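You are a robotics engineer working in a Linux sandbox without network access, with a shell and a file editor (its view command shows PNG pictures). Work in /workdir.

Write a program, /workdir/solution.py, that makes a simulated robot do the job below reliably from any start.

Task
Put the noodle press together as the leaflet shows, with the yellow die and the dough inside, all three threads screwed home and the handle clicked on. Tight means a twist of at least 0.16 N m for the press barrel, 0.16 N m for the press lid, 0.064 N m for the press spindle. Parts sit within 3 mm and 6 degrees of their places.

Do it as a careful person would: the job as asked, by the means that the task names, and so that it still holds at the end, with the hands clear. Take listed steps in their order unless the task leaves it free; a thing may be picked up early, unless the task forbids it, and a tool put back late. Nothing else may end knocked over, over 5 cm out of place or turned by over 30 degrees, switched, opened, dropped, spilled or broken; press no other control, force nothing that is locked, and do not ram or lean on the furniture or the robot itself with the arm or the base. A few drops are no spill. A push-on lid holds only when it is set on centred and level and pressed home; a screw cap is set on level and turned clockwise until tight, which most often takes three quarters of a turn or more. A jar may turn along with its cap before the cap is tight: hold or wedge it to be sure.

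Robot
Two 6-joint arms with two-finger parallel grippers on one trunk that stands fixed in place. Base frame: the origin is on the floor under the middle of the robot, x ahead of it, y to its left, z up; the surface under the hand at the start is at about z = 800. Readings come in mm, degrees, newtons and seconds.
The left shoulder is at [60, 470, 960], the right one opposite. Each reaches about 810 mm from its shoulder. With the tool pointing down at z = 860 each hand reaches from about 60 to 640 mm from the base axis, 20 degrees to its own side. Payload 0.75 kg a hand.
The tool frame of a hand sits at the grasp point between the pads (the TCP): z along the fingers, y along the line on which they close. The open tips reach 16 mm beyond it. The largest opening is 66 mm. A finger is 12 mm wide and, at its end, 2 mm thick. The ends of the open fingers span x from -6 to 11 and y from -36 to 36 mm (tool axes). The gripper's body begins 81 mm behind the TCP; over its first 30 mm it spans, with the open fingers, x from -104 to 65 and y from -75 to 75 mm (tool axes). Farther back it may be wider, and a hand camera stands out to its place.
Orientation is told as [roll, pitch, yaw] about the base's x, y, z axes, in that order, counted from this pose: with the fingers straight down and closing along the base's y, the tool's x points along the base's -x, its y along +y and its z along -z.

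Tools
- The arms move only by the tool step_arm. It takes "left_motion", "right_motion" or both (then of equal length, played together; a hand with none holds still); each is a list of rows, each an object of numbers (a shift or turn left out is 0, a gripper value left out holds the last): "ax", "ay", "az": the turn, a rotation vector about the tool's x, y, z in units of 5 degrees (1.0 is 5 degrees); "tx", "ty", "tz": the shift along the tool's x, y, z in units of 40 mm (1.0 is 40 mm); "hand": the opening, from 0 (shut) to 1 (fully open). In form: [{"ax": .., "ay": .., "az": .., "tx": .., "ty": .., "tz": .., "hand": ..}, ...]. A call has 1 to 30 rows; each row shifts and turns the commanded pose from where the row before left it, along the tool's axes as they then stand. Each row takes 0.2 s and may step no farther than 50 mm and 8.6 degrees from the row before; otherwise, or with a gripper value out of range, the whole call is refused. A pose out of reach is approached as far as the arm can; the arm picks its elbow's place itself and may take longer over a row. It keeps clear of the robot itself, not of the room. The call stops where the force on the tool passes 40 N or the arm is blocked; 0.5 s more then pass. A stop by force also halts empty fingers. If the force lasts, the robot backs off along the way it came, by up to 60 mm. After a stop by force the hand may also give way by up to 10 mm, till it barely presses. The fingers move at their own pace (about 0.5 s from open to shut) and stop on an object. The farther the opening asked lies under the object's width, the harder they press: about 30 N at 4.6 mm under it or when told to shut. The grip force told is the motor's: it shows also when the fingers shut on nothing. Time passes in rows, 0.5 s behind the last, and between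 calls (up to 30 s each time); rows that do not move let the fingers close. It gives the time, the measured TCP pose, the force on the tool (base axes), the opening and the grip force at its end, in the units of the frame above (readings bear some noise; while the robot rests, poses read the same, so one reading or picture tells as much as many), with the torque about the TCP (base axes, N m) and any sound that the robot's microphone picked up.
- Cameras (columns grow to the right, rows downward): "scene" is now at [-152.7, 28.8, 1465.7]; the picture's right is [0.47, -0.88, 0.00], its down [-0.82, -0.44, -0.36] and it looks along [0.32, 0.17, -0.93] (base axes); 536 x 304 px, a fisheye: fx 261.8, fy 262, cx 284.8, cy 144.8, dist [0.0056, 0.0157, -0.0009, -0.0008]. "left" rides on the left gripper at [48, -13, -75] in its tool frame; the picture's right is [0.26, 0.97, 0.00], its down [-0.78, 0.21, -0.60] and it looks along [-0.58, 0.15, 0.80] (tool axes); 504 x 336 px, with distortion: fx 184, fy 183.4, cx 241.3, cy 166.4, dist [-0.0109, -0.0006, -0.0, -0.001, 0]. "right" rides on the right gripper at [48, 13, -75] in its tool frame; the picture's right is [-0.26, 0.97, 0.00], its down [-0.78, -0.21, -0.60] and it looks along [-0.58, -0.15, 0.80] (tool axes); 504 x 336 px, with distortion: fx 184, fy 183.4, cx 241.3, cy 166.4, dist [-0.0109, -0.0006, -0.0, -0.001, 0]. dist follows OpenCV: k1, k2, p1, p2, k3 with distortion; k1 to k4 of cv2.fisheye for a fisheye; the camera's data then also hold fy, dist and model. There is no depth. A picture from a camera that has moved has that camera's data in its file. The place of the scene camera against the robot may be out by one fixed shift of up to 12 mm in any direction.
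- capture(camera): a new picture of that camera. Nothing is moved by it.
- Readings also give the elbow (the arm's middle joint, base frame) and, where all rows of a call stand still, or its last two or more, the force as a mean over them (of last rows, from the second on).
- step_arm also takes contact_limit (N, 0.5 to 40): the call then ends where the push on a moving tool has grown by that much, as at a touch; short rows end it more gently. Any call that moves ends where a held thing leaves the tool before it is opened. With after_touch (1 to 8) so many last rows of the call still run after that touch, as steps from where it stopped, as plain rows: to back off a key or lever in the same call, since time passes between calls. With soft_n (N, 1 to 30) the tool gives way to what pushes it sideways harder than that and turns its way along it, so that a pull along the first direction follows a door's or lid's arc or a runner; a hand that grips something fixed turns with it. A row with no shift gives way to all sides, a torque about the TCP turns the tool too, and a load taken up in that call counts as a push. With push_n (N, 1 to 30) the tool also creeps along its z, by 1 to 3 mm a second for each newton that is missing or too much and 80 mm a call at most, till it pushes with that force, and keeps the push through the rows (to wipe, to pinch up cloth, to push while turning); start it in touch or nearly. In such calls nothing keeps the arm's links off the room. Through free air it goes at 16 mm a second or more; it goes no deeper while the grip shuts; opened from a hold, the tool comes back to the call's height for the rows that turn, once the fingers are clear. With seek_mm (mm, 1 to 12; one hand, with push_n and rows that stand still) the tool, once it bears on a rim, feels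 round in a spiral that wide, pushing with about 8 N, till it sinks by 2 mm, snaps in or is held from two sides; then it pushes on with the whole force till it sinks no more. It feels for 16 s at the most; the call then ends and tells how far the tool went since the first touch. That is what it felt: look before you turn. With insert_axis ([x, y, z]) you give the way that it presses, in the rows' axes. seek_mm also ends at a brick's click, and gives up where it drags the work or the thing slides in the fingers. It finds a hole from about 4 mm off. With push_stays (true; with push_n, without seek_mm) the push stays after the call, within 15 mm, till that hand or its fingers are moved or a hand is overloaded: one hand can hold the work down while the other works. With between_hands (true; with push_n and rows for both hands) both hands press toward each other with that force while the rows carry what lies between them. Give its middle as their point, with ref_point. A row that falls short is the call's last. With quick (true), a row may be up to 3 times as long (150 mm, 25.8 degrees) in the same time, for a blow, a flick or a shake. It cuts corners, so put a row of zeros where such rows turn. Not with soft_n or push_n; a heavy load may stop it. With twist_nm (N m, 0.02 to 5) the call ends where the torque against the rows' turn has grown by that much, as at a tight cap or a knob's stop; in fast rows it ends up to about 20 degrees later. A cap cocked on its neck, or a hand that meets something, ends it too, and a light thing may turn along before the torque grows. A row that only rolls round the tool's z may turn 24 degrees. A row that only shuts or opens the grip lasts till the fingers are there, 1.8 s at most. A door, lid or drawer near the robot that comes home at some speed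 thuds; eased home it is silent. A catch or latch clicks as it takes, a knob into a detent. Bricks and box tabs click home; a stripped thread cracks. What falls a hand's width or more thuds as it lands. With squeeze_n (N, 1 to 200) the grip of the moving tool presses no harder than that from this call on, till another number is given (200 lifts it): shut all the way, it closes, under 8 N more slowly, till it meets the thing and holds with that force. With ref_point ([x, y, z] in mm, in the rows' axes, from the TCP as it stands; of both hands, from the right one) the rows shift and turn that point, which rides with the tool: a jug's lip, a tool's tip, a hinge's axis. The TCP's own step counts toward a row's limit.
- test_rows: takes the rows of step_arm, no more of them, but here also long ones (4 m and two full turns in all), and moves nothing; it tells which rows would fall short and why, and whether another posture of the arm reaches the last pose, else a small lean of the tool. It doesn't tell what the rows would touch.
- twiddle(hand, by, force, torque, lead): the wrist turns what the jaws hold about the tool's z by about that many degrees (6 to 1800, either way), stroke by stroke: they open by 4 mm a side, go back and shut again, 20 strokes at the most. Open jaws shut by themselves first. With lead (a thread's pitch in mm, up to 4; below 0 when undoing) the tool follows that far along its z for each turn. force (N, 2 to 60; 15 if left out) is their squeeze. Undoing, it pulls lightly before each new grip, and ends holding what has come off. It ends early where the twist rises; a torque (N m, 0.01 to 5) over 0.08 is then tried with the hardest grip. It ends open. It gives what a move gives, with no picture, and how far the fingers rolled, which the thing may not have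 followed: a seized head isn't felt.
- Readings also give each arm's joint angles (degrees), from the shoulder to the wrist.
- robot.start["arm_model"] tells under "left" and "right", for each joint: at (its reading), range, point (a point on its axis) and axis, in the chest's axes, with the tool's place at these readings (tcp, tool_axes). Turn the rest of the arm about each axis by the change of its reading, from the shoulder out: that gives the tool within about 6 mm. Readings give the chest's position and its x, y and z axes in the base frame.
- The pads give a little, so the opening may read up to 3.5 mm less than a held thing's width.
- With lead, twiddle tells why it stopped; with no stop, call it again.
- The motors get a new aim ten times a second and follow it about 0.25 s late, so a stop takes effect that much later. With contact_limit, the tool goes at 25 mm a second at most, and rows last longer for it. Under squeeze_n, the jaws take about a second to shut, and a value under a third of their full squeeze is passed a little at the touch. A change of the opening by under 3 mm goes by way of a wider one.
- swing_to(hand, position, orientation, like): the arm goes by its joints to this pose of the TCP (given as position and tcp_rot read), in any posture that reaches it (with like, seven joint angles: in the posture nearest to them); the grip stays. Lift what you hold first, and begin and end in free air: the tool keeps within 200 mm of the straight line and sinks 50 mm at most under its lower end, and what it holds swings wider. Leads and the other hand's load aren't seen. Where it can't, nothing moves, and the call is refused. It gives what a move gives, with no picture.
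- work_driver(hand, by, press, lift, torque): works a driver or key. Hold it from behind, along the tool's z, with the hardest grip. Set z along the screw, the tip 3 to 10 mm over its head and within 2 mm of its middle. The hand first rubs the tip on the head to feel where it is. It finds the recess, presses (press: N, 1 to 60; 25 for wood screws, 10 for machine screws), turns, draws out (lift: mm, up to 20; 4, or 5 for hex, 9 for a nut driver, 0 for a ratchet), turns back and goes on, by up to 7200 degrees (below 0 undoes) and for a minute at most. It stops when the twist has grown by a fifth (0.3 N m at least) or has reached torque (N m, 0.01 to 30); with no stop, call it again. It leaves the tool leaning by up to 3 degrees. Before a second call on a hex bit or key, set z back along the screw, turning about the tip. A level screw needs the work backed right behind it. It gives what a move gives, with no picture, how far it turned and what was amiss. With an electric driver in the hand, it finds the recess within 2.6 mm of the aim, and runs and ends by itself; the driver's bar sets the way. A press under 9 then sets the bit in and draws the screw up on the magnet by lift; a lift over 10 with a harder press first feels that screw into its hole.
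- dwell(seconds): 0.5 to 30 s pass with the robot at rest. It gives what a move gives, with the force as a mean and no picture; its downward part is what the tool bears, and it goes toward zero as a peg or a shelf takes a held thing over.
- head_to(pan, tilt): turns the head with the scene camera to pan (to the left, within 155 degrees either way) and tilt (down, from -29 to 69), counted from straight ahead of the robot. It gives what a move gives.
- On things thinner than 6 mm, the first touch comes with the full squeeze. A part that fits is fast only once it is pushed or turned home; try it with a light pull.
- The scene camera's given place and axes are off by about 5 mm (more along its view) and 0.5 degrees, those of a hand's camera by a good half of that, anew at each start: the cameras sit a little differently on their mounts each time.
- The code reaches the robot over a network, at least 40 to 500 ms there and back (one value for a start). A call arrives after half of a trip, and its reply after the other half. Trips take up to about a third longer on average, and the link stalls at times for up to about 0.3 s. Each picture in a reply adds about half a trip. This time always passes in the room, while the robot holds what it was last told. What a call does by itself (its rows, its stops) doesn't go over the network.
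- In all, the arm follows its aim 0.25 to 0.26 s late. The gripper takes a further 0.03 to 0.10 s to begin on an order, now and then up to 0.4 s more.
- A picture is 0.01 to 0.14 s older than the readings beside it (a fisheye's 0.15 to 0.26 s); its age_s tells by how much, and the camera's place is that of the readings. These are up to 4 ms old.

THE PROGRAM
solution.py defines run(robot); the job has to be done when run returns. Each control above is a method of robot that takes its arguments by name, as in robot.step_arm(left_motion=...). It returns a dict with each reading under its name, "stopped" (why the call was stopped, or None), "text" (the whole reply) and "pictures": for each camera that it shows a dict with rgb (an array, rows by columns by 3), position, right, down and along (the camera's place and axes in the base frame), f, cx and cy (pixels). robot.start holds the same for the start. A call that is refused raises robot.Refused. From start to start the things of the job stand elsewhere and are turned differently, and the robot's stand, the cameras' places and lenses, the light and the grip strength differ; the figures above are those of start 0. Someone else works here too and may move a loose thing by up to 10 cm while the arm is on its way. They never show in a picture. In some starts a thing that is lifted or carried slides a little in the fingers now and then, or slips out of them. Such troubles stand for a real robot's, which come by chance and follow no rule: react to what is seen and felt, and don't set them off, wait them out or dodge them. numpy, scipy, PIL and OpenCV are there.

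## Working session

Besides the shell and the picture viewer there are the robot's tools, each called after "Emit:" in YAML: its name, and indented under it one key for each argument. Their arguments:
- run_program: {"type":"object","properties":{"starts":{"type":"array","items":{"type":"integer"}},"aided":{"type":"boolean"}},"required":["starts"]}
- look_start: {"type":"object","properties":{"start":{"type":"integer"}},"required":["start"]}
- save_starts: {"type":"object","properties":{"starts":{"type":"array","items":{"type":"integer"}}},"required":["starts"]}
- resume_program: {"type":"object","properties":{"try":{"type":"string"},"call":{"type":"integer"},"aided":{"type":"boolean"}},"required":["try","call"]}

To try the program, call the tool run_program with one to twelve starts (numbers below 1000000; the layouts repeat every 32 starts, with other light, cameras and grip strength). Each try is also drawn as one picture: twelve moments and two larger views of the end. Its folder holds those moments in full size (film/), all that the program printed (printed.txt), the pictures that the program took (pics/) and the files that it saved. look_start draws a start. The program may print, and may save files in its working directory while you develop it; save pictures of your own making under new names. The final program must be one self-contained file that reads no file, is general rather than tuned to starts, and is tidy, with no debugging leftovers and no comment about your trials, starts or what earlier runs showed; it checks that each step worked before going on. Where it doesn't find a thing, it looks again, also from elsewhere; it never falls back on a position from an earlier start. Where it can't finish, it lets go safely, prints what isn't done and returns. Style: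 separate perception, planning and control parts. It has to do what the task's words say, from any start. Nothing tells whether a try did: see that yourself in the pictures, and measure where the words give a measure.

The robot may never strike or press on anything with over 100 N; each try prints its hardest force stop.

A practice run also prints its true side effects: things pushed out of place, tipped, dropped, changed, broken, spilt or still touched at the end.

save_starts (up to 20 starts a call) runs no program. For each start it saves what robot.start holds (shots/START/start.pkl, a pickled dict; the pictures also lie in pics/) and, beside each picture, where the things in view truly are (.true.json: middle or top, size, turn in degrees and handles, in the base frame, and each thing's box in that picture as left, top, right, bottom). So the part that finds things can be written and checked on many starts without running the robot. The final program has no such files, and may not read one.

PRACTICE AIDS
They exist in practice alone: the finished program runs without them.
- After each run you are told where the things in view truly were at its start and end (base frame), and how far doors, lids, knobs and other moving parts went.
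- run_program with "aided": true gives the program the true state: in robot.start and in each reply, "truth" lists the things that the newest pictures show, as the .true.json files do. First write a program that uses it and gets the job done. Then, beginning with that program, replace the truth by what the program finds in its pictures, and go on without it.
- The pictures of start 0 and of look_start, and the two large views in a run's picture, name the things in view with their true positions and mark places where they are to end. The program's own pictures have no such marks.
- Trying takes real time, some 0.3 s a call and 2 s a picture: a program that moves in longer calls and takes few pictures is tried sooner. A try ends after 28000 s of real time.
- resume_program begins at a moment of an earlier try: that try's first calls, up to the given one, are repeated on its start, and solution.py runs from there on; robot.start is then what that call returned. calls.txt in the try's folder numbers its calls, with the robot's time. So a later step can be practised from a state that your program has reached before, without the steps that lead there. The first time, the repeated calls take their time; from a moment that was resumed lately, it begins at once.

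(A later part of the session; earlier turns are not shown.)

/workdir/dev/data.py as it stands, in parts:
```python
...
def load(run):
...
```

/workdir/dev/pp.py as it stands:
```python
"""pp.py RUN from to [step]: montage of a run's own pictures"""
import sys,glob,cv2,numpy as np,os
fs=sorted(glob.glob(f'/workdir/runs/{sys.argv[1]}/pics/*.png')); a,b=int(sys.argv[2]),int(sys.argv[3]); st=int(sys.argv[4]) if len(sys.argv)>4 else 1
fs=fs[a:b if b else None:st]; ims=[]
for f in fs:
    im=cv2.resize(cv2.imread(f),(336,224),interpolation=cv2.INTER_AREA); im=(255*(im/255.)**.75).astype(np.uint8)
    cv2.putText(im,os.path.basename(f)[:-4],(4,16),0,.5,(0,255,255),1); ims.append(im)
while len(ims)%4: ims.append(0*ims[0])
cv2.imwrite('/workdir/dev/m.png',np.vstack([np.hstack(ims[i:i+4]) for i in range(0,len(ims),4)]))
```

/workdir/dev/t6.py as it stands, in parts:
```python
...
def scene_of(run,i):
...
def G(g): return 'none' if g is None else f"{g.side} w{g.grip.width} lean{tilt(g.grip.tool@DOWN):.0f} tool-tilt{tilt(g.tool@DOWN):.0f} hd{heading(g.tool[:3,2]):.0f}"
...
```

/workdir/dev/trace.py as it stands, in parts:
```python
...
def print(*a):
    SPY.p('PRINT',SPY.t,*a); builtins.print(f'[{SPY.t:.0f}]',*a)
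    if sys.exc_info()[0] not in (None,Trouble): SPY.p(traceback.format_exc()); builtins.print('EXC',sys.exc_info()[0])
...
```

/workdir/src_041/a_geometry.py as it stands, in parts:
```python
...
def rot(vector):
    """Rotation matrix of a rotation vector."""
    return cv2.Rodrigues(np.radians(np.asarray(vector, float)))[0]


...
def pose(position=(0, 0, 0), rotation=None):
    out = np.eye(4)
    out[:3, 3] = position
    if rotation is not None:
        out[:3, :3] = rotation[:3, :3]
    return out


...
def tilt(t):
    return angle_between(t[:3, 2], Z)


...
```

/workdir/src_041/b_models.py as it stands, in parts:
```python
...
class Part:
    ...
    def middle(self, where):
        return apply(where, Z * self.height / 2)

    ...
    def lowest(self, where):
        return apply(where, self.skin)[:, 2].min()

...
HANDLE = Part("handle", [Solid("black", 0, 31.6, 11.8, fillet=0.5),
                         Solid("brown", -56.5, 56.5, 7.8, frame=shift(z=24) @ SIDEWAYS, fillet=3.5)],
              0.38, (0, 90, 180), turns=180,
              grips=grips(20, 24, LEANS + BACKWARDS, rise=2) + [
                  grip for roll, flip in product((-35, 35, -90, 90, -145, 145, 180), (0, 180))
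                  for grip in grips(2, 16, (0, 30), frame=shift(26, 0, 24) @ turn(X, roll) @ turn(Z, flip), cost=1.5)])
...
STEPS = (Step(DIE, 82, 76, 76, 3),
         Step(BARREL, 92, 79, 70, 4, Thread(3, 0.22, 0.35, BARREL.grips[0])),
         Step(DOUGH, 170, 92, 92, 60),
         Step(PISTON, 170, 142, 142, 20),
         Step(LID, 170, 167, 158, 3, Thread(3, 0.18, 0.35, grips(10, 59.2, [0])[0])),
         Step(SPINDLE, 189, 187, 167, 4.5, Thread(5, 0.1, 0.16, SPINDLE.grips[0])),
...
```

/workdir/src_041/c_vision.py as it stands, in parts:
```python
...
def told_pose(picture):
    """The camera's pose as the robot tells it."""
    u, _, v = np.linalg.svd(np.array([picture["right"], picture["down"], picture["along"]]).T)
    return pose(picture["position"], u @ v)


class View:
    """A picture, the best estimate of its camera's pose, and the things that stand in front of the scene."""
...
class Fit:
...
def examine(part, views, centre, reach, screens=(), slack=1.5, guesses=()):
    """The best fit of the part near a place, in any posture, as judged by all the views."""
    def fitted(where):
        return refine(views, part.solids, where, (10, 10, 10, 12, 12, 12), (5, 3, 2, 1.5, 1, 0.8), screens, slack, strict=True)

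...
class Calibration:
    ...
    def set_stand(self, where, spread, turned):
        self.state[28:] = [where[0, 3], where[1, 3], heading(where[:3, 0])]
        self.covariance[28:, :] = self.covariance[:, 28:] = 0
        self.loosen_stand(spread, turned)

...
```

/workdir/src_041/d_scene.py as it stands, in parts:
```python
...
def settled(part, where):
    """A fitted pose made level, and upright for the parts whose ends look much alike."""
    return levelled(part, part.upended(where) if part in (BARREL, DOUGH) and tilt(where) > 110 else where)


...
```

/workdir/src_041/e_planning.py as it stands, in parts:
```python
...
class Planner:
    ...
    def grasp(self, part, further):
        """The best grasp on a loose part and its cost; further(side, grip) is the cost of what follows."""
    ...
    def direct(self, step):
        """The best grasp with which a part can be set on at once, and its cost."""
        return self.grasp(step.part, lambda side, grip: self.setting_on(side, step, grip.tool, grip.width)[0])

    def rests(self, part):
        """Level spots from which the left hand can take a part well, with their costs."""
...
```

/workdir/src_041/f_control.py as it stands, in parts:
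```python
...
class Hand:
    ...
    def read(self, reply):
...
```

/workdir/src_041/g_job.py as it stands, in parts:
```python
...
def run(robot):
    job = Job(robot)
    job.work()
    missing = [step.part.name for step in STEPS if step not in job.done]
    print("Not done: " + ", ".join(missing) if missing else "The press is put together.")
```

View /workdir/dev/m.png

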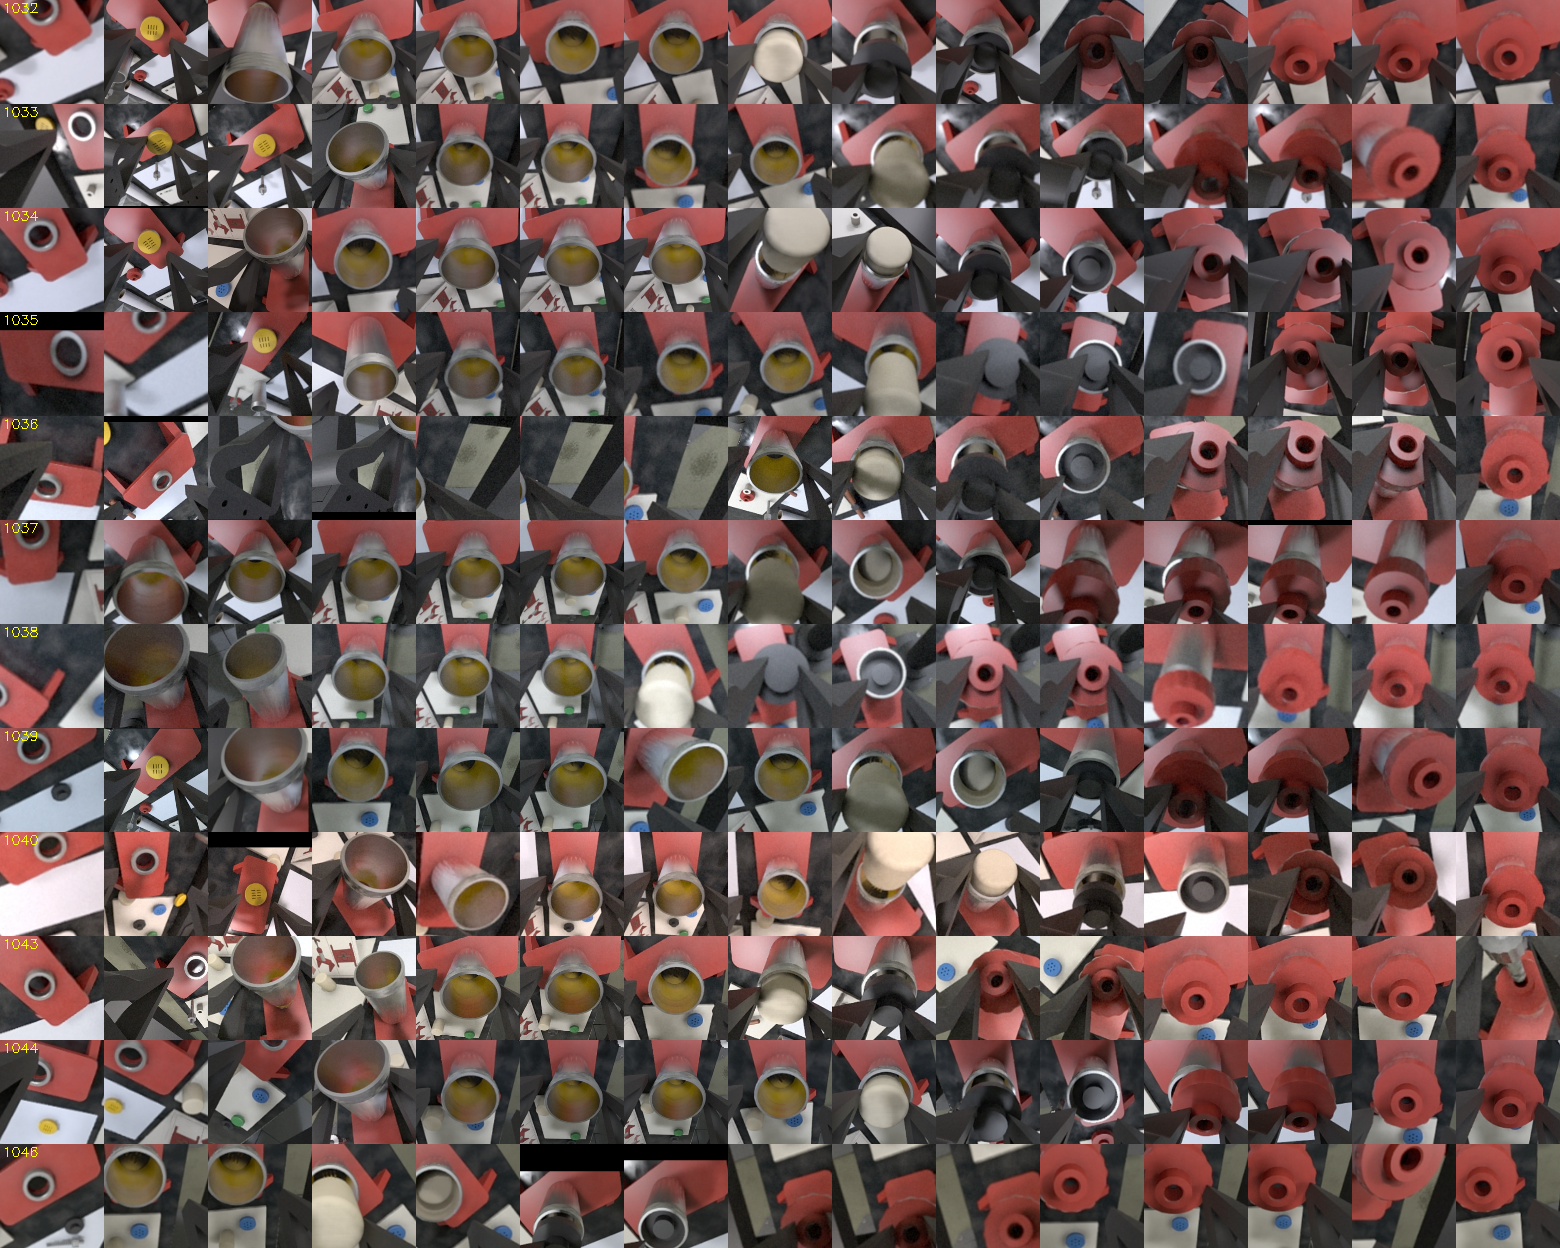

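Emit:
run_program:
  starts: [1047,1048,1050,1051,1052,1053,1054,1055]

```text
start 1047: the program ran to its end; ended at 1080 s after 543 calls; force stops 0; side effects: none; picture: runs/043_start1047/film.png
truly, at the start (base frame, mm): noodle press stand middle [421.0, 56.0, 841.0], turned -8.0 degrees; yellow noodle die middle [433.0, 202.0, 808.0], turned -171.0 degrees; dough log middle [482.0, 403.0, 835.0], turned 110.0 degrees; press piston middle [458.0, 339.0, 822.0], turned 93.0 degrees; press barrel middle [565.0, -13.0, 850.0], turned -96.0 degrees; press lid middle [502.0, -219.0, 825.0], turned 154.0 degrees; press spindle middle [487.0, -74.0, 856.0], turned -73.0 degrees; press handle middle [431.0, -270.0, 826.0], turned 94.0 degrees; white draining board middle [425.0, -175.0, 820.0], turned -90.0 degrees; blue noodle die middle [357.0, 285.0, 818.0], turned -90.0 degrees; white draining board middle [403.0, 360.0, 805.0], turned -90.0 degrees; green noodle die middle [358.0, 435.0, 818.0], turned -90.0 degrees; large folded baking paper sheet middle [632.0, 25.0, 800.0], its own corners [[553.0, -155.0, 800.0], [553.0, -155.0, 800.0], [552.0, 205.0, 800.0], [552.0, 205.0, 800.0]], 52% lying open
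truly, at the end (base frame, mm): noodle press stand middle [390.0, 87.0, 841.0], turned -6.0 degrees; press barrel middle [390.0, 87.0, 920.0], turned 152.0 degrees; press lid middle [390.0, 87.0, 974.0], turned 90.0 degrees; press spindle middle [390.0, 87.0, 1013.0], turned -140.0 degrees; press handle middle [390.0, 87.0, 1061.0], turned 174.0 degrees; green noodle die middle [358.0, 435.0, 818.0], turned -90.0 degrees; white draining board middle [403.0, 360.0, 805.0], turned -90.0 degrees; blue noodle die middle [357.0, 285.0, 818.0], turned -90.0 degrees; noodle press leaflet middle [640.0, 435.0, 933.0], turned -90.0 degrees
truly, parts that move: kettle switch turns from 0 (shut) to 14 (open) degrees: 0 at the start, 0 to 0 on the way, 0 at the end; kettle lid turns from 0 (shut) to 82 (open) degrees: -0 at the start, -0 to -0 on the way, -0 at the end; kitchen scale tare button slides from 0 (shut) to 2 (open) mm: -0 at the start, -0 to -0 on the way, -0 at the end; left wide cupboard door turns from 0 (shut) to 108 (open) degrees: 0 at the start, 0 to 0 on the way, 0 at the end; top drawer slides from 0 (shut) to 595 (open) mm: 0 at the start, 0 to 0 on the way, 0 at the end; right wide cupboard door turns from 0 (shut) to 108 (open) degrees: 0 at the start, 0 to 0 on the way, 0 at the end
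The press is put together.

start 1048: the program ran to its end; ended at 1136 s after 551 calls; force stops 0; side effects: none; picture: runs/043_start1048/film.png
truly, at the start (base frame, mm): noodle press stand middle [435.0, 120.0, 841.0], turned -90.0 degrees; yellow noodle die middle [326.0, 119.0, 808.0], turned -82.0 degrees; dough log middle [479.0, 389.0, 835.0], turned -114.0 degrees; press piston middle [590.0, 66.0, 812.0], turned 79.0 degrees; press barrel middle [413.0, -207.0, 860.0], turned 137.0 degrees; press lid middle [467.0, -111.0, 825.0], turned -136.0 degrees; press spindle middle [489.0, 240.0, 846.0], turned -96.0 degrees; press handle middle [309.0, -195.0, 816.0], turned -95.0 degrees; white draining board middle [445.0, -110.0, 820.0], turned -89.0 degrees; blue noodle die middle [378.0, 305.0, 818.0], turned -88.0 degrees; green noodle die middle [373.0, 455.0, 818.0], turned -88.0 degrees; white draining board middle [420.0, 381.0, 805.0], turned -88.0 degrees; large folded baking paper sheet middle [632.0, 75.0, 800.0], its own corners [[553.0, -105.0, 800.0], [553.0, -105.0, 800.0], [552.0, 255.0, 800.0], [552.0, 255.0, 800.0]], 52% lying open
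truly, at the end (base frame, mm): noodle press stand middle [375.0, 123.0, 841.0], turned -88.0 degrees; press barrel middle [375.0, 123.0, 920.0], turned -134.0 degrees; press lid middle [375.0, 123.0, 974.0], turned 130.0 degrees; press spindle middle [375.0, 123.0, 1013.0], turned 139.0 degrees; press handle middle [375.0, 123.0, 1061.0], turned -88.0 degrees; green noodle die middle [373.0, 455.0, 818.0], turned -88.0 degrees; blue noodle die middle [378.0, 305.0, 818.0], turned -88.0 degrees; white draining board middle [420.0, 381.0, 805.0], turned -88.0 degrees; noodle press leaflet middle [640.0, 485.0, 933.0], turned -90.0 degrees
truly, parts that move: kitchen scale tare button slides from 0 (shut) to 2 (open) mm: -0 at the start, -0 to -0 on the way, -0 at the end; kettle switch turns from 0 (shut) to 14 (open) degrees: 0 at the start, 0 to 0 on the way, 0 at the end; kettle lid turns from 0 (shut) to 82 (open) degrees: -0 at the start, -0 to -0 on the way, -0 at the end; right wide cupboard door turns from 0 (shut) to 108 (open) degrees: 0 at the start, 0 to 0 on the way, 0 at the end; top drawer slides from 0 (shut) to 595 (open) mm: 0 at the start, 0 to 0 on the way, 0 at the end; second drawer slides from 0 (shut) to 595 (open) mm: 0 at the start, 0 to 0 on the way, 0 at the end; left wide cupboard door turns from 0 (shut) to 108 (open) degrees: 0 at the start, 0 to 0 on the way, 0 at the end
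dough: it is no longer where it was
The press is put together.

start 1050: the program ran to its end; ended at 996 s after 520 calls; force stops 0; side effects: none; picture: runs/043_start1050/film.png
truly, at the start (base frame, mm): noodle press stand middle [335.0, 120.0, 841.0], turned -90.0 degrees; yellow noodle die middle [237.0, 358.0, 818.0], turned 151.0 degrees; dough log middle [216.0, 146.0, 825.0], turned -152.0 degrees; press piston middle [473.0, 98.0, 812.0], turned 111.0 degrees; press barrel middle [508.0, 223.0, 850.0], turned -166.0 degrees; press lid middle [263.0, -49.0, 823.0], turned -136.0 degrees; press spindle middle [566.0, 121.0, 811.0], turned -23.0 degrees; press handle middle [252.0, -205.0, 826.0], turned -96.0 degrees; white draining board middle [341.0, -159.0, 820.0], turned -97.0 degrees; blue noodle die middle [280.0, 290.0, 818.0], turned -90.0 degrees; white draining board middle [325.0, 365.0, 805.0], turned -90.0 degrees; green noodle die middle [280.0, 440.0, 818.0], turned -90.0 degrees; large folded baking paper sheet middle [533.0, 75.0, 800.0], its own corners [[454.0, -105.0, 800.0], [454.0, -105.0, 800.0], [452.0, 255.0, 800.0], [452.0, 255.0, 800.0]], 52% lying open; noodle press leaflet middle [533.0, 503.0, 933.0], turned -90.0 degrees; kettle switch middle [653.0, 283.0, 838.0], turned to 0.0 degrees (shut 0.0, open 14.0); kettle lid middle [751.0, 335.0, 1015.0], turned to -0.0 degrees (shut 0.0, open 82.0)
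truly, at the end (base frame, mm): noodle press stand middle [336.0, 120.0, 841.0], turned -91.0 degrees; press barrel middle [336.0, 120.0, 920.0], turned 25.0 degrees; press lid middle [336.0, 120.0, 974.0], turned -149.0 degrees; press spindle middle [336.0, 120.0, 1013.0], turned -121.0 degrees; press handle middle [336.0, 120.0, 1061.0], turned -91.0 degrees; green noodle die middle [280.0, 440.0, 818.0], turned -90.0 degrees; white draining board middle [325.0, 365.0, 805.0], turned -90.0 degrees; blue noodle die middle [280.0, 290.0, 818.0], turned -90.0 degrees; noodle press leaflet middle [533.0, 503.0, 933.0], turned -90.0 degrees
truly, parts that move: kettle switch turns from 0 (shut) to 14 (open) degrees: 0 at the start, 0 to 0 on the way, 0 at the end; kettle lid turns from 0 (shut) to 82 (open) degrees: -0 at the start, -0 to -0 on the way, -0 at the end; kitchen scale tare button slides from 0 (shut) to 2 (open) mm: -0 at the start, -0 to -0 on the way, -0 at the end
The press is put together.

start 1051: the program ran to its end; ended at 1089 s after 503 calls; force stops 0; side effects: none; picture: runs/043_start1051/film.png
truly, at the start (base frame, mm): noodle press stand middle [318.0, 169.0, 841.0], turned -46.0 degrees; yellow noodle die middle [318.0, 413.0, 818.0], turned -137.0 degrees; dough log middle [402.0, 337.0, 835.0], turned 15.0 degrees; press piston middle [214.0, 372.0, 818.0], turned 173.0 degrees; press barrel middle [360.0, -28.0, 860.0], turned -37.0 degrees; press lid middle [413.0, -115.0, 825.0], turned 85.0 degrees; press spindle middle [221.0, -122.0, 846.0], turned 134.0 degrees; press handle middle [329.0, -148.0, 826.0], turned -67.0 degrees; white draining board middle [325.0, -75.0, 820.0], turned -90.0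 degrees; blue noodle die middle [280.0, 340.0, 818.0], turned -90.0 degrees; white draining board middle [325.0, 415.0, 805.0], turned -90.0 degrees; green noodle die middle [280.0, 490.0, 818.0], turned -90.0 degrees; noodle press leaflet middle [540.0, 535.0, 933.0], turned -90.0 degrees; kettle switch middle [654.0, 332.0, 838.0], turned to 0.0 degrees (shut 0.0, open 14.0); large folded baking paper sheet middle [532.0, 125.0, 800.0], its own corners [[453.0, -55.0, 800.0], [453.0, -55.0, 800.0], [452.0, 305.0, 800.0], [452.0, 305.0, 800.0]], 52% lying open; kettle lid middle [751.0, 384.0, 1015.0], turned to -0.0 degrees (shut 0.0, open 82.0)
truly, at the end (base frame, mm): noodle press stand middle [318.0, 169.0, 841.0], turned -46.0 degrees; press barrel middle [318.0, 169.0, 920.0], turned 10.0 degrees; press lid middle [318.0, 169.0, 974.0], turned 82.0 degrees; press spindle middle [318.0, 169.0, 1013.0], turned 174.0 degrees; press handle middle [318.0, 169.0, 1061.0], turned -46.0 degrees; green noodle die middle [280.0, 490.0, 818.0], turned -90.0 degrees; white draining board middle [325.0, 415.0, 805.0], turned -90.0 degrees; blue noodle die middle [280.0, 340.0, 818.0], turned -90.0 degrees; noodle press leaflet middle [540.0, 535.0, 933.0], turned -90.0 degrees
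truly, parts that move: kettle switch turns from 0 (shut) to 14 (open) degrees: 0 at the start, 0 to 0 on the way, 0 at the end; kettle lid turns from 0 (shut) to 82 (open) degrees: -0 at the start, -0 to -0 on the way, -0 at the end; kitchen scale tare button slides from 0 (shut) to 2 (open) mm: -0 at the start, -0 to -0 on the way, -0 at the end; carton flap turns from 0 (shut) to 170 (open) degrees: 0 at the start, 0 to 0 on the way, 0 at the end
dough: it is no longer where it was
The press is put together.

start 1052: the program ran to its end; ended at 1694 s after 776 calls; force stops 0; side effects: none; picture: runs/043_start1052/film.png
truly, at the start (base frame, mm): noodle press stand middle [382.0, 68.0, 841.0], turned 0.0 degrees; yellow noodle die middle [376.0, 197.0, 814.0], turned 68.0 degrees; dough log middle [380.0, 296.0, 835.0], turned 165.0 degrees; press piston middle [252.0, 293.0, 817.0], turned 46.0 degrees; press barrel middle [326.0, -151.0, 860.0], turned 90.0 degrees; press lid middle [445.0, -283.0, 821.0], turned 17.0 degrees; press spindle middle [278.0, -327.0, 846.0], turned -37.0 degrees; press handle middle [440.0, -172.0, 826.0], turned 20.0 degrees; white draining board middle [353.0, -155.0, 820.0], turned -90.0 degrees; blue noodle die middle [317.0, 253.0, 818.0], turned -96.0 degrees; white draining board middle [370.0, 323.0, 805.0], turned -96.0 degrees; green noodle die middle [334.0, 402.0, 818.0], turned -96.0 degrees; large folded baking paper sheet middle [582.0, 25.0, 800.0], its own corners [[503.0, -155.0, 800.0], [503.0, -155.0, 800.0], [502.0, 205.0, 800.0], [502.0, 205.0, 800.0]], 52% lying open
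truly, at the end (base frame, mm): noodle press stand middle [334.0, 72.0, 841.0], turned 2.0 degrees; press barrel middle [334.0, 72.0, 920.0], turned 29.0 degrees; press lid middle [334.0, 72.0, 974.0], turned 84.0 degrees; press spindle middle [334.0, 72.0, 1013.0], turned 152.0 degrees; press handle middle [462.0, -196.0, 816.0], turned 22.0 degrees; green noodle die middle [334.0, 402.0, 818.0], turned -96.0 degrees; white draining board middle [370.0, 323.0, 805.0], turned -96.0 degrees; blue noodle die middle [317.0, 253.0, 818.0], turned -96.0 degrees; noodle press leaflet middle [590.0, 435.0, 933.0], turned -90.0 degrees
truly, parts that move: kitchen scale tare button slides from 0 (shut) to 2 (open) mm: -0 at the start, -0 to -0 on the way, -0 at the end; kettle switch turns from 0 (shut) to 14 (open) degrees: 0 at the start, 0 to 0 on the way, 0 at the end; kettle lid turns from 0 (shut) to 82 (open) degrees: -0 at the start, -0 to -0 on the way, -0 at the end; top drawer slides from 0 (shut) to 595 (open) mm: 0 at the start, 0 to 0 on the way, 0 at the end; left wide cupboard door turns from 0 (shut) to 108 (open) degrees: 0 at the start, 0 to 0 on the way, 0 at the end; second drawer slides from 0 (shut) to 595 (open) mm: 0 at the start, 0 to 0 on the way, 0 at the end
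handle: it slipped out of the fingers
handle: there is no way to grasp it
handle: there is no way to grasp it
handle: there is no way to grasp it
handle: there is no way to grasp it
handle: there is no way to grasp it
handle: there is no way to grasp it
handle: there is no way to grasp it
handle: there is no way to grasp it
handle: there is no way to grasp it
Not done: handle

start 1053: the program ran to its end; ended at 1308 s after 543 calls; force stops 0; side effects: none; picture: runs/043_start1053/film.png
truly, at the start (base frame, mm): noodle press stand middle [434.0, 107.0, 841.0], turned -90.0 degrees; yellow noodle die middle [488.0, 235.0, 814.0], turned -109.0 degrees; dough log middle [343.0, 369.0, 835.0], turned -170.0 degrees; press piston middle [491.0, 438.0, 822.0], turned 79.0 degrees; press barrel middle [539.0, -311.0, 826.0], turned -165.0 degrees; press lid middle [409.0, -250.0, 823.0], turned -99.0 degrees; press spindle middle [318.0, 172.0, 846.0], turned 124.0 degrees; press handle middle [354.0, -112.0, 826.0], turned 68.0 degrees; blue noodle die middle [383.0, 287.0, 818.0], turned -92.0 degrees; white draining board middle [430.0, 361.0, 805.0], turned -92.0 degrees; white draining board middle [436.0, -125.0, 820.0], turned -94.0 degrees; green noodle die middle [387.0, 437.0, 818.0], turned -92.0 degrees; large folded baking paper sheet middle [632.0, 75.0, 800.0], its own corners [[553.0, -105.0, 800.0], [553.0, -105.0, 800.0], [552.0, 255.0, 800.0], [552.0, 255.0, 800.0]], 52% lying open; noodle press leaflet middle [640.0, 485.0, 933.0], turned -90.0 degrees
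truly, at the end (base frame, mm): noodle press stand middle [390.0, 101.0, 841.0], turned -96.0 degrees; press barrel middle [390.0, 101.0, 920.0], turned 51.0 degrees; press lid middle [390.0, 101.0, 974.0], turned 48.0 degrees; press spindle middle [390.0, 101.0, 1013.0], turned 133.0 degrees; press handle middle [390.0, 101.0, 1061.0], turned 84.0 degrees; green noodle die middle [387.0, 437.0, 818.0], turned -92.0 degrees; blue noodle die middle [383.0, 287.0, 818.0], turned -92.0 degrees; white draining board middle [430.0, 361.0, 805.0], turned -92.0 degrees; noodle press leaflet middle [640.0, 485.0, 933.0], turned -90.0 degrees
truly, parts that move: kitchen scale tare button slides from 0 (shut) to 2 (open) mm: -0 at the start, -0 to -0 on the way, -0 at the end; kettle switch turns from 0 (shut) to 14 (open) degrees: 0 at the start, 0 to 0 on the way, 0 at the end; kettle lid turns from 0 (shut) to 82 (open) degrees: -0 at the start, -0 to -0 on the way, -0 at the end; top drawer slides from 0 (shut) to 595 (open) mm: 0 at the start, 0 to 0 on the way, 0 at the end; carton flap turns from 0 (shut) to 170 (open) degrees: 0 at the start, 0 to 0 on the way, 0 at the end; front dust tab turns from 0 (shut) to 150 (open) degrees: -0 at the start, -0 to -0 on the way, -0 at the end; second drawer slides from 0 (shut) to 595 (open) mm: 0 at the start, 0 to 0 on the way, 0 at the end; left wide cupboard door turns from 0 (shut) to 108 (open) degrees: 0 at the start, 0 to 0 on the way, 0 at the end
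piston: it is no longer where it was
The press is put together.

start 1054: the program ran to its end; ended at 1363 s after 684 calls; force stops 0; side effects: none; picture: runs/043_start1054/film.png
truly, at the start (base frame, mm): noodle press stand middle [468.0, 54.0, 841.0], turned 16.0 degrees; yellow noodle die middle [366.0, 186.0, 808.0], turned 177.0 degrees; dough log middle [532.0, 234.0, 835.0], turned 7.0 degrees; press piston middle [501.0, 415.0, 822.0], turned -159.0 degrees; press barrel middle [386.0, -187.0, 860.0], turned 161.0 degrees; press lid middle [655.0, -303.0, 815.0], turned 104.0 degrees; press spindle middle [457.0, -166.0, 856.0], turned 92.0 degrees; press handle middle [528.0, -307.0, 816.0], turned -74.0 degrees; blue noodle die middle [430.0, 272.0, 818.0], turned -91.0 degrees; white draining board middle [475.0, -175.0, 820.0], turned -90.0 degrees; white draining board middle [476.0, 347.0, 805.0], turned -91.0 degrees; green noodle die middle [432.0, 422.0, 818.0], turned -91.0 degrees; large folded baking paper sheet middle [682.0, 25.0, 800.0], its own corners [[603.0, -155.0, 800.0], [603.0, -155.0, 800.0], [602.0, 205.0, 800.0], [602.0, 205.0, 800.0]], 52% lying open
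truly, at the end (base frame, mm): noodle press stand middle [432.0, 106.0, 841.0], turned 14.0 degrees; press barrel middle [432.0, 106.0, 920.0], turned -131.0 degrees; press lid middle [432.0, 106.0, 974.0], turned -175.0 degrees; press spindle middle [432.0, 106.0, 1013.0], turned 11.0 degrees; press handle middle [432.0, 106.0, 1061.0], turned -166.0 degrees; green noodle die middle [432.0, 422.0, 818.0], turned -91.0 degrees; blue noodle die middle [430.0, 272.0, 818.0], turned -91.0 degrees; white draining board middle [476.0, 347.0, 805.0], turned -91.0 degrees; dish cloth middle [249.0, 775.0, 811.0], its own corners [[196.0, 809.0, 801.0], [181.0, 741.0, 803.0], [276.0, 664.0, 803.0], [355.0, 872.0, 801.0]], 51% lying open
truly, parts that move: kitchen scale tare button slides from 0 (shut) to 2 (open) mm: -0 at the start, -0 to -0 on the way, -0 at the end; kettle switch turns from 0 (shut) to 14 (open) degrees: 0 at the start, 0 to 0 on the way, 0 at the end; kettle lid turns from 0 (shut) to 82 (open) degrees: -0 at the start, -0 to -0 on the way, -0 at the end; top drawer slides from 0 (shut) to 595 (open) mm: 0 at the start, 0 to 0 on the way, 0 at the end; carton flap turns from 0 (shut) to 170 (open) degrees: 0 at the start, 0 to 0 on the way, 0 at the end; front dust tab turns from 0 (shut) to 150 (open) degrees: -0 at the start, -0 to -0 on the way, -0 at the end; right wide cupboard door turns from 0 (shut) to 108 (open) degrees: 0 at the start, 0 to 0 on the way, 0 at the end; left wide cupboard door turns from 0 (shut) to 108 (open) degrees: 0 at the start, 0 to 0 on the way, 0 at the end
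The press is put together.

start 1055: the program ran to its end; ended at 1265 s after 512 calls; force stops 0; side effects: none; picture: runs/043_start1055/film.png
truly, at the start (base frame, mm): noodle press stand middle [353.0, 93.0, 841.0], turned -177.0 degrees; yellow noodle die middle [310.0, 415.0, 818.0], turned -36.0 degrees; dough log middle [495.0, 122.0, 825.0], turned 171.0 degrees; press piston middle [360.0, 220.0, 812.0], turned -15.0 degrees; press barrel middle [372.0, -37.0, 860.0], turned 168.0 degrees; press lid middle [486.0, -135.0, 822.0], turned 93.0 degrees; press spindle middle [257.0, -184.0, 846.0], turned 28.0 degrees; press handle middle [335.0, -142.0, 826.0], turned -57.0 degrees; white draining board middle [375.0, -125.0, 820.0], turned -90.0 degrees; blue noodle die middle [330.0, 337.0, 818.0], turned -90.0 degrees; large folded baking paper sheet middle [583.0, 75.0, 800.0], its own corners [[503.0, -105.0, 800.0], [503.0, -105.0, 800.0], [502.0, 255.0, 800.0], [502.0, 255.0, 800.0]], 52% lying open; white draining board middle [375.0, 412.0, 805.0], turned -90.0 degrees; unwrapped baking paper roll middle [715.0, -165.0, 825.0], turned 0.0 degrees
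truly, at the end (base frame, mm): noodle press stand middle [353.0, 92.0, 841.0], turned -177.0 degrees; press barrel middle [353.0, 92.0, 920.0], turned 104.0 degrees; press lid middle [353.0, 92.0, 974.0], turned 124.0 degrees; press spindle middle [353.0, 92.0, 1013.0], turned 66.0 degrees; press handle middle [353.0, 92.0, 1061.0], turned 3.0 degrees; green noodle die middle [331.0, 487.0, 818.0], turned -90.0 degrees; blue noodle die middle [330.0, 337.0, 818.0], turned -90.0 degrees; white draining board middle [375.0, 412.0, 805.0], turned -90.0 degrees; noodle press leaflet middle [590.0, 485.0, 933.0], turned -90.0 degrees
truly, parts that move: kitchen scale tare button slides from 0 (shut) to 2 (open) mm: -0 at the start, -0 to -0 on the way, -0 at the end; kettle switch turns from 0 (shut) to 14 (open) degrees: 0 at the start, 0 to 0 on the way, 0 at the end; left wide cupboard door turns from 0 (shut) to 108 (open) degrees: 0 at the start, 0 to 0 on the way, 0 at the end; top drawer slides from 0 (shut) to 595 (open) mm: 0 at the start, 0 to 0 on the way, 0 at the end; right wide cupboard door turns from 0 (shut) to 108 (open) degrees: 0 at the start, 0 to 0 on the way, 0 at the end; kettle lid turns from 0 (shut) to 82 (open) degrees: -0 at the start, -0 to -0 on the way, -0 at the end; second drawer slides from 0 (shut) to 595 (open) mm: 0 at the start, 0 to 0 on the way, 0 at the end
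The press is put together.
```

```bash
cd /workdir && n=$(ls runs/043_start1052/pics/*.png | wc -l); echo $n; grep -n "dwell" runs/043_start1052/calls.txt | tr '\n' ';'; python3 - <<'E'
L=[l.split() for l in open('/workdir/runs/043_start1052/calls.txt')]
for l in L:
    if l[3]=='dwell': print(l[0],sum(1 for m in L if m[3]=='capture' and int(m[0])<int(l[0]))+3,end='; ')
E
sed -n 214,256p src/e_planning.py; grep -n "def crowding" -A 22 src/e_planning.py
```

```text
226
1:1 1.6 s dwell;7:7 11.9 s dwell;475:475 961.2 s dwell;485:485 994.3 s dwell;509:509 1046.6 s dwell;518:518 1075.7 s dwell;542:542 1128.3 s dwell;551:551 1156.7 s dwell;575:575 1212.4 s dwell;584:584 1241.6 s dwell;608:608 1296.4 s dwell;617:617 1324.4 s dwell;641:641 1380.6 s dwell;650:650 1408.5 s dwell;674:674 1461.3 s dwell;683:683 1491.1 s dwell;707:707 1539.8 s dwell;716:716 1564.4 s dwell;740:740 1612.2 s dwell;749:749 1636.2 s dwell;773:773 1685.0 s dwell;1 3; 7 5; 475 109; 485 111; 509 122; 518 124; 542 135; 551 137; 575 148; 584 150; 608 161; 617 163; 641 174; 650 176; 674 187; 683 189; 707 200; 716 202; 740 213; 749 215; 773 226; 

class Planner:
    """Chooses grasps, the way a part is set on or put down, and the place for the press."""
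    TURNS = [turn(Z, angle) for angle in range(0, 360, 15)]

    def __init__(self, scene, reaches):
        self.scene, self.reaches = scene, reaches
        self.blocked = []       # tool poses at which a grasp failed
        self.relayed = []       # parts that were put down, and where
        self.stuck = set()      # parts that the fingers did not get at

    def grasp(self, part, further):
        """The best grasp on a loose part and its cost; further(side, grip) is the cost of what follows."""
        where, things, ground = self.scene.places[part], self.scene.things(part), self.scene.ground
        if part is not HANDLE:
            where = where @ turn(Z, heading(where[2]))
        ends = [where] + [part.upended(where)] * (part is DOUGH)
        spins = self.TURNS[::12] if part is HANDLE else self.TURNS
        further = lru_cache(maxsize=None)(further)
        options = []
        for side, end, spin, grip in product(self.reaches, ends, spins, part.grips):
            grasp = Grasp(side, end @ spin, grip)
            tool = grasp.tool
            askew = abs(tool[2, 1])
            if tool[2, 2] > -0.3 or askew > 0.72 or not fits_round(part, grip):
                continue
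            effort = self.reaches[side].effort(tool, tool @ shift(z=-STANDOFF), shift(z=20) @ tool)
            shunned = sum(3 for other in self.blocked
                          if norm(other[:3, 3] - tool[:3, 3]) < 25 and abs(other[:3, 1] @ tool[:3, 1]) > 0.85)
            options.append((grip.cost + 0.6 * effort + 3 * askew + 4 * ramp(askew, 0.4, 0.7) + shunned, grasp))

        def surcharge(grasp):
            cost = 0.0
            for back, wider, excused in ((0, 0, 0), (20, 0, 3), (STANDOFF, 12, 3)):
                if np.isfinite(cost):
                    cost = max(cost, self.reaches[grasp.side].crowding(
                        grasp.tool @ shift(z=-back), min(grasp.opening + wider, MAX_OPENING), things,
                        lambda points: ground.floor(points, part, where), ground.clutter) - excused)
            return cost + further(grasp.side, grasp.grip) if np.isfinite(cost) else cost

        return cheapest(options, surcharge)

84:    def crowding(self, tool, opening, things, floor, clutter=()):
85-        """The cost of working that near to the things, the floor and likely clutter; far from the tips, more room is needed."""
86-        skin, q = gripper_skin(2 * round(opening / 2)), self.joints(tool)
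87-        if q is None:
88-            return np.inf
89-        points = apply(tool, skin)
90-        needed = 1.5 + 0.09 * np.linalg.norm(skin[:, ::2] - PINCH[:3:2, 3], axis=1)
91-        aside, above = clearance(points, things + TRUNK), points[:, 2] - floor(points)
92-        elbow, wrist, _ = self.arm.links(q + self.calibration.errors(self.side, q))
93-        forearm = np.linspace(elbow, wrist, 8)
94-        arm = min(clearance(forearm, things + TRUNK).min(), forearm[:, 2].min() - COUNTER - 28) - self.FOREARM - 12
95-        share = (np.minimum(aside, above) / needed).min()
96-        if share < 0.3 or arm < 0:
97-            return np.inf
98-        aside, above = min((aside - needed).min(), arm), above - needed
99-        return (1.5 * ramp(aside, 14, 0) ** 2 + 0.6 * ramp(above[skin[:, 2] < -20].min(), 20, 0) + ramp(above.min(), 3, 0)
100-                + (share < 1) * (3 + 8 * (1 - share)) + 4 * ramp(clearance(points[skin[:, 2] < -60], clutter).min(), 10, -10))
101-
102-    def sight(self, tool, points, screens):
103-        """The share of the points that the hand's camera has in its picture, not hidden by the screens."""
104-        camera = tool @ self.calibration.mounts[self.side]
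105-        own = apply(inv(camera), points)
106-        seen = (np.abs(own[:, :2]) < own[:, 2:] * self.FIELD).all(1)
--
497:        def crowding(grasp, way, things):
498-            return 0.3 * self.reaches[grasp.side].crowding(pose(way) @ grasp.tool, grasp.opening, things, lambda points: COUNTER)
499-
500-        holds = []
501-        for side, spin, grip in product(sides if free.any() else (), self.TURNS, HANDHOLDS[handhold]):
502-            grasp = Grasp(side, stand @ spin, grip)
503-            effort = self.reaches[side].effort(grasp.tool, grasp.tool @ shift(z=-STANDOFF))
504-            if np.isfinite(effort):
505-                holds.append((0.3 * (grip.cost + effort) + crowding(grasp, 0 * Z, self.scene.things()), grasp))
506-
507-        @lru_cache(maxsize=None)
508-        def best_grasp(index):
509-            way = ways[index]
510-            gaps = [clearance(skin + share * way, others).min() for share in shares]
511-            if min(gaps) < min(gaps[0], 8):
512-                return np.inf, None
513-            return cheapest([(cost + 2 * (1 - (unit(way) @ grasp.tool[:3, 1]) ** 2), grasp) for cost, grasp in holds],
514-                            lambda grasp: crowding(grasp, 1.2 * way, others))
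515-
516-        cost, index = cheapest(list(zip(costs[free], np.flatnonzero(free))), lambda index: best_grasp(index)[0])
517-        return (best_grasp(index)[1], ways[index]) if cost < 1 - gain else None
```

```bash
cd /workdir && python3 - <<'E'
import subprocess
L=[l.split() for l in open('/workdir/runs/043_start1052/calls.txt')]
d=[sum(1 for m in L if m[3]=='capture' and int(m[0])<int(l[0]))+3 for l in L if l[3]=='dwell']
k=d[2]; print(k)
subprocess.run(['python3','dev/pp.py','043_start1052',str(k-5),str(k+15)])
E
```

```text
109
```

View /workdir/dev/m.png

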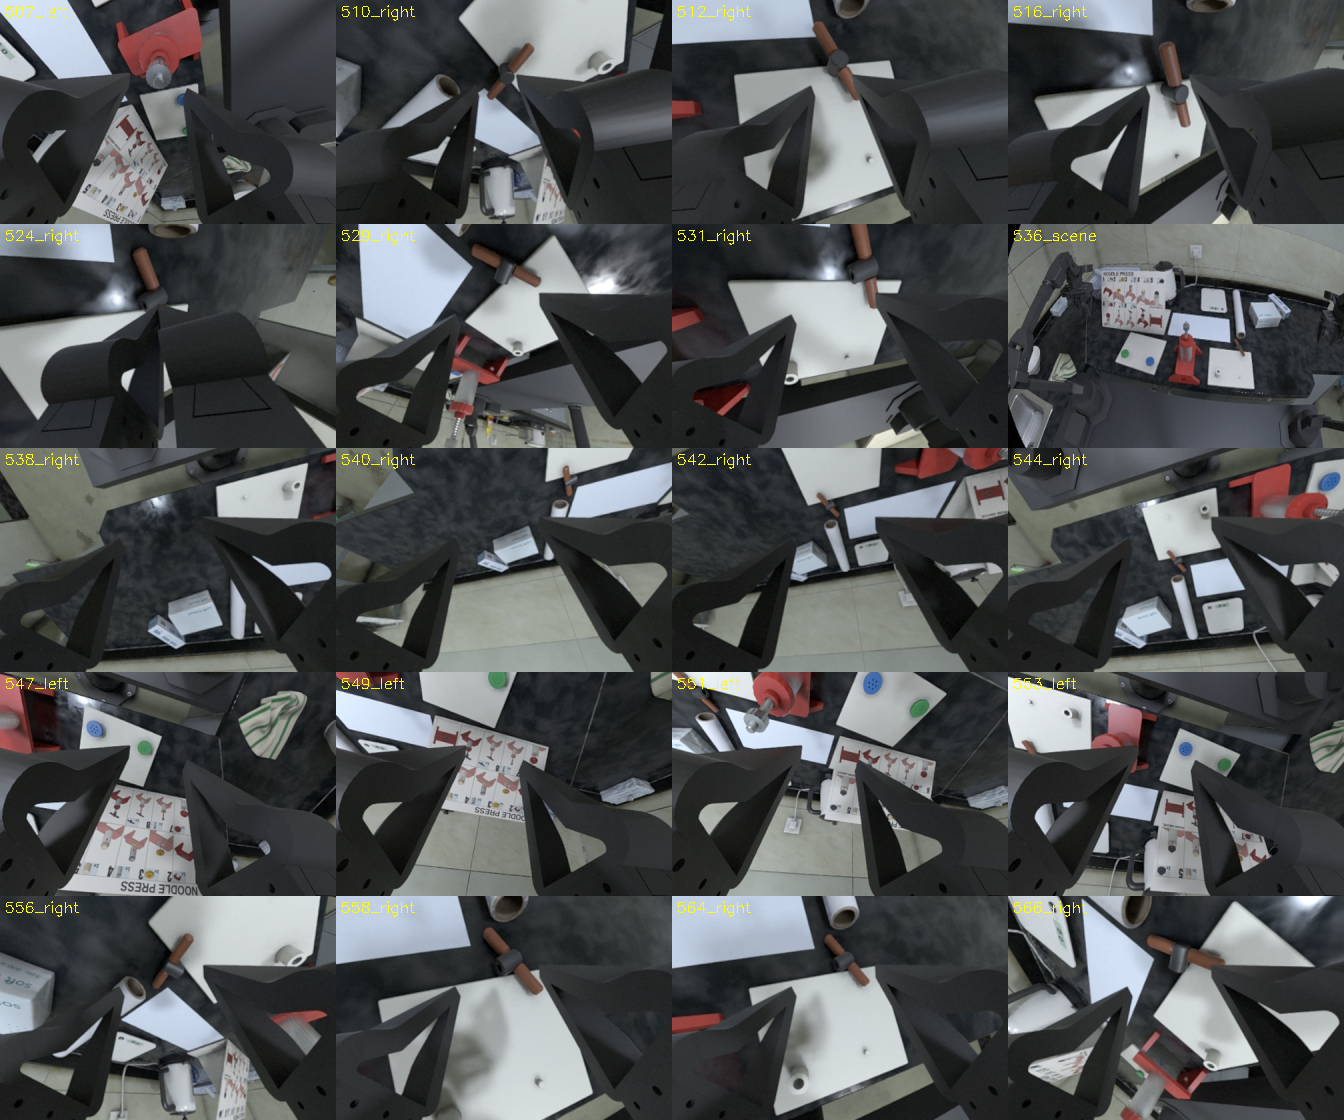

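```bash
cd /workdir/dev && ls -d ../runs/0[23]*_start* | python3 -c "
import sys,os
for l in sys.stdin:
    l=l.strip(); n=int(l.split('start')[1].split('_')[0])
    if n%32==28 and os.path.exists(l+'/cal.pkl'): print(l)
" > l28.txt; cat l28.txt; cat > t43.py <<'E'
from t6 import *
import json
run=open('l28.txt').read().split()[-1].split('/')[-1]
d='/workdir/runs/043_start1052/pics/'
vs=[]
for n in ('529','531'):
    j=json.load(open(d+n+'_right.json')); j['rgb']=cv2.imread(d+n+'_right.png')[...,::-1].copy(); vs.append(View(j,told_pose(j)))
fit=examine(HANDLE,vs[:1],np.array([462,-196,800.]),60,[])
w=fit.pose; print(fit.score,w.round(2),HANDLE.middle(w),tilt(w),HANDLE.lowest(w))
w=pose(np.array([462,-196,0])-HANDLE.middle(w)*[1,1,0]+(800-HANDLE.lowest(w))*Z)@w
w=settled(HANDLE,w); print('settled',w.round(2),HANDLE.middle(w))
sc,pl,S=scene_of(run,-1)
sc.calibration.set_stand(pose((334,72,800),rot(Z*2)),1,1); sc.fitted.pop(HANDLE,None); sc.places[HANDLE]=w
print(list(p.name for p in sc.places),[p.name for p in sc.fast])
pickle.dump(w,open('w43.pkl','wb'))
t=time.process_time()
c,g=pl.grasp(HANDLE,lambda s,g:0); print('any',c,G(g),time.process_time()-t)
c,g=pl.direct(STEPS[-1]); print('direct',c,G(g),time.process_time()-t)
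r=pl.rests(HANDLE); print([(round(float(c),1),s.astype(int).tolist()) for c,s in r],time.process_time()-t)
E
timeout 100 python3 t43.py; grep -n "def placing" -A 22 ../src/e_planning.py;  grep -n "^def cheapest" -A 14 ../src/*.py; grep -n "^def settled" -A 14 ../src/*.py; grep -n "^def fits_round" -A 10 ../src/*.py
```

```text
../runs/021_start28
../runs/030_start28
../runs/036_start156
0.5670156389537037 [[   0.88    0.16    0.44  455.51]
 [   0.44   -0.02   -0.9  -184.8 ]
 [  -0.14    0.99   -0.09  815.2 ]
 [   0.      0.      0.      1.  ]] [ 462.4  -198.95  813.76] 95.24146477356663 797.5125653442219
settled [[   0.88    0.16    0.44  455.11]
 [   0.44   -0.02   -0.9  -181.85]
 [  -0.14    0.99   -0.09  817.69]
 [   0.      0.      0.      1.  ]] [ 462.   -196.    816.25]
['leaflet', 'holder', 'handle'] ['barrel', 'lid', 'spindle']
any 2.4214263568687957 right w16 lean90 tool-tilt10 hd173 0.10076336700000033
direct inf none 0.44330055300000026
[(0.6, [396, 368, 810]), (0.7, [348, 344, 810]), (0.8, [372, 476, 800]), (0.9, [360, 524, 800]), (1.0, [396, 560, 800]), (1.0, [432, 260, 810]), (1.0, [408, 512, 800]), (1.0, [360, 596, 800]), (1.1, [396, 632, 800]), (1.2, [360, -4, 800]), (1.2, [396, 680, 800]), (1.3, [348, 644, 800]), (1.3, [444, 704, 800]), (1.3, [492, 716, 800]), (1.4, [540, 716, 800]), (1.4, [444, 320, 810]), (1.4, [324, 560, 800]), (1.4, [348, 728, 800]), (1.5, [444, 368, 810]), (1.5, [312, 512, 800]), (1.5, [396, -76, 810]), (1.7, [312, 608, 800]), (1.7, [432, 596, 800]), (1.8, [444, 476, 800]), (1.9, [444, 548, 800]), (2.0, [444, 656, 800]), (2.0, [300, 704, 800]), (2.4, [588, 728, 800]), (2.5, [408, -124, 810]), (9.5, [552, 140, 810]), (9.5, [564, 92, 810]), (9.6, [600, 140, 810]), (10.2, [552, 32, 810]), (10.5, [540, -16, 810]), (10.5, [600, 56, 810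]), (10.8, [588, -4, 810]), (11.2, [540, -64, 810])] 2.667368825
264:    def placing(self, side, part, tool, width, goals, above, drawback=lambda where: 0.0):
265-        """The cost and the best of the goal poses, turned about the vertical, for a part held by that tool pose."""
266-        reach, things, ground = self.reaches[side], self.scene.things(part), self.scene.ground
267-
268-        def surcharge(where):
269-            if part is HANDLE and clearance(apply(where, part.skin[::4]), things + TRUNK).min() < 12 and where[2, 3] < COUNTER + 50:
270-                return np.inf
271-            return drawback(where) + reach.crowding(where @ tool, min(width + 8, MAX_OPENING), things,
272-                                                    lambda points: COUNTER + BOARD * (ground.room(points, 1000) < 4), ground.clutter)
273-
274-        @lru_cache(maxsize=None)
275-        def best_turn(index):
276-            turned = [about(part.middle(goals[index][1]), spin) @ goals[index][1] for spin in self.TURNS]
277-            return cheapest([(reach.effort(shift(z=above) @ where @ tool, where @ tool, where @ tool @ shift(z=-20)), where)
278-                             for where in turned], surcharge)
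279-
280-        cost, index = cheapest([(cost, index) for index, (cost, _) in enumerate(goals)], lambda index: best_turn(index)[0])
281-        return cost, None if index is None else best_turn(index)[1]
282-
283-    def sight(self, side, tool, opening, carried):
284-        """How much of the stand a hand's camera sees past its fingers and the solids that it carries."""
285-        stand = self.scene.stand
286-        tower = [solid for part, where in self.scene.fitted.items() for solid in placed(part.solids, stand @ where)]
../src/e_planning.py:38:def cheapest(options, surcharge):
../src/e_planning.py-39-    """Of (cost, option) pairs, the best once a surcharge is added that is slow to work out."""
../src/e_planning.py-40-    best = (np.inf, None)
../src/e_planning.py-41-    for cost, option in sorted(options, key=lambda pair: pair[0]):
../src/e_planning.py-42-        if cost >= best[0]:
../src/e_planning.py-43-            break
../src/e_planning.py-44-        best = min(best, (cost + surcharge(option), option), key=lambda pair: pair[0])
../src/e_planning.py-45-    return best
../src/e_planning.py-46-
../src/e_planning.py-47-
../src/e_planning.py-48-class Reach:
../src/e_planning.py-49-    """Tells where one arm can go, and by which way."""
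../src/e_planning.py-50-    FOREARM = 32.0
../src/e_planning.py-51-    LEVERS = np.array([7, 9, 7, 5.4, 5.4, 5.4])     # mm at the tool for each degree of a joint
../src/e_planning.py-52-    FIELD = np.array([1.25, 0.87])      # half the picture's width and height, over the focal length
../src/d_scene.py:24:def settled(part, where):
../src/d_scene.py-25-    """A fitted pose made level, and upright for the parts whose ends look much alike."""
../src/d_scene.py-26-    return levelled(part, part.upended(where) if part in (BARREL, DOUGH) and tilt(where) > 110 else where)
../src/d_scene.py-27-
../src/d_scene.py-28-
../src/d_scene.py-29-def refit_held(view, part, tool, held, screens):
../src/d_scene.py-30-    """The fit of a part between the fingers, where it may have slid or swung; its pose is in the tool's frame."""
../src/d_scene.py-31-    solids, fits = placed(part.solids, inv(PINCH) @ held), []
../src/d_scene.py-32-    for slid in [np.eye(4)] + [shift(z=down) @ turn(Y, swung) for down in (0, 7) for swung in (0, -14, 14, -32, 32)][1:]:
../src/d_scene.py-33-        fits.append(refine([view], solids, tool @ PINCH @ slid, (2.5, 0.6, 2.5, 1.5, 4, 1.5), (3, 2, 1.5, 1, 0.8), screens))
../src/d_scene.py-34-        if fits[0].score > part.sure + 0.1:
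../src/d_scene.py-35-            break
../src/d_scene.py-36-    best = max(fits, key=lambda fit: fit.merit * (1 if fit is fits[0] else 0.7))
../src/d_scene.py-37-    return Fit(inv(tool) @ best.pose @ inv(PINCH) @ held, best.score, best.share)
../src/d_scene.py-38-
../src/e_planning.py:203:def fits_round(part, grip):
../src/e_planning.py-204-    """Whether the fingers can get to a grip and close on it without meeting the part elsewhere."""
../src/e_planning.py-205-    widths = (grip.width + 2, (grip.width + min(MAX_OPENING, grip.width + 18)) / 2, min(MAX_OPENING, grip.width + 18))
../src/e_planning.py-206-    ways = [(0, width) for width in widths] + [(back, widths[-1]) for back in (8, 16, 28)]
../src/e_planning.py-207-    return all(clearance(apply(grip.tool @ shift(z=-back), gripper_skin(2 * round(width / 2))), part.solids).min() > 0.3
../src/e_planning.py-208-               for back, width in ways)
../src/e_planning.py-209-
../src/e_planning.py-210-
../src/e_planning.py-211-def changes_hands(part, tool):
../src/e_planning.py-212-    """Whether a part held by that tool pose is passed to the other hand: it is held from below, and too flat to lay down."""
../src/e_planning.py-213-    return part.squat and tool[2, 2] > 0.2
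```

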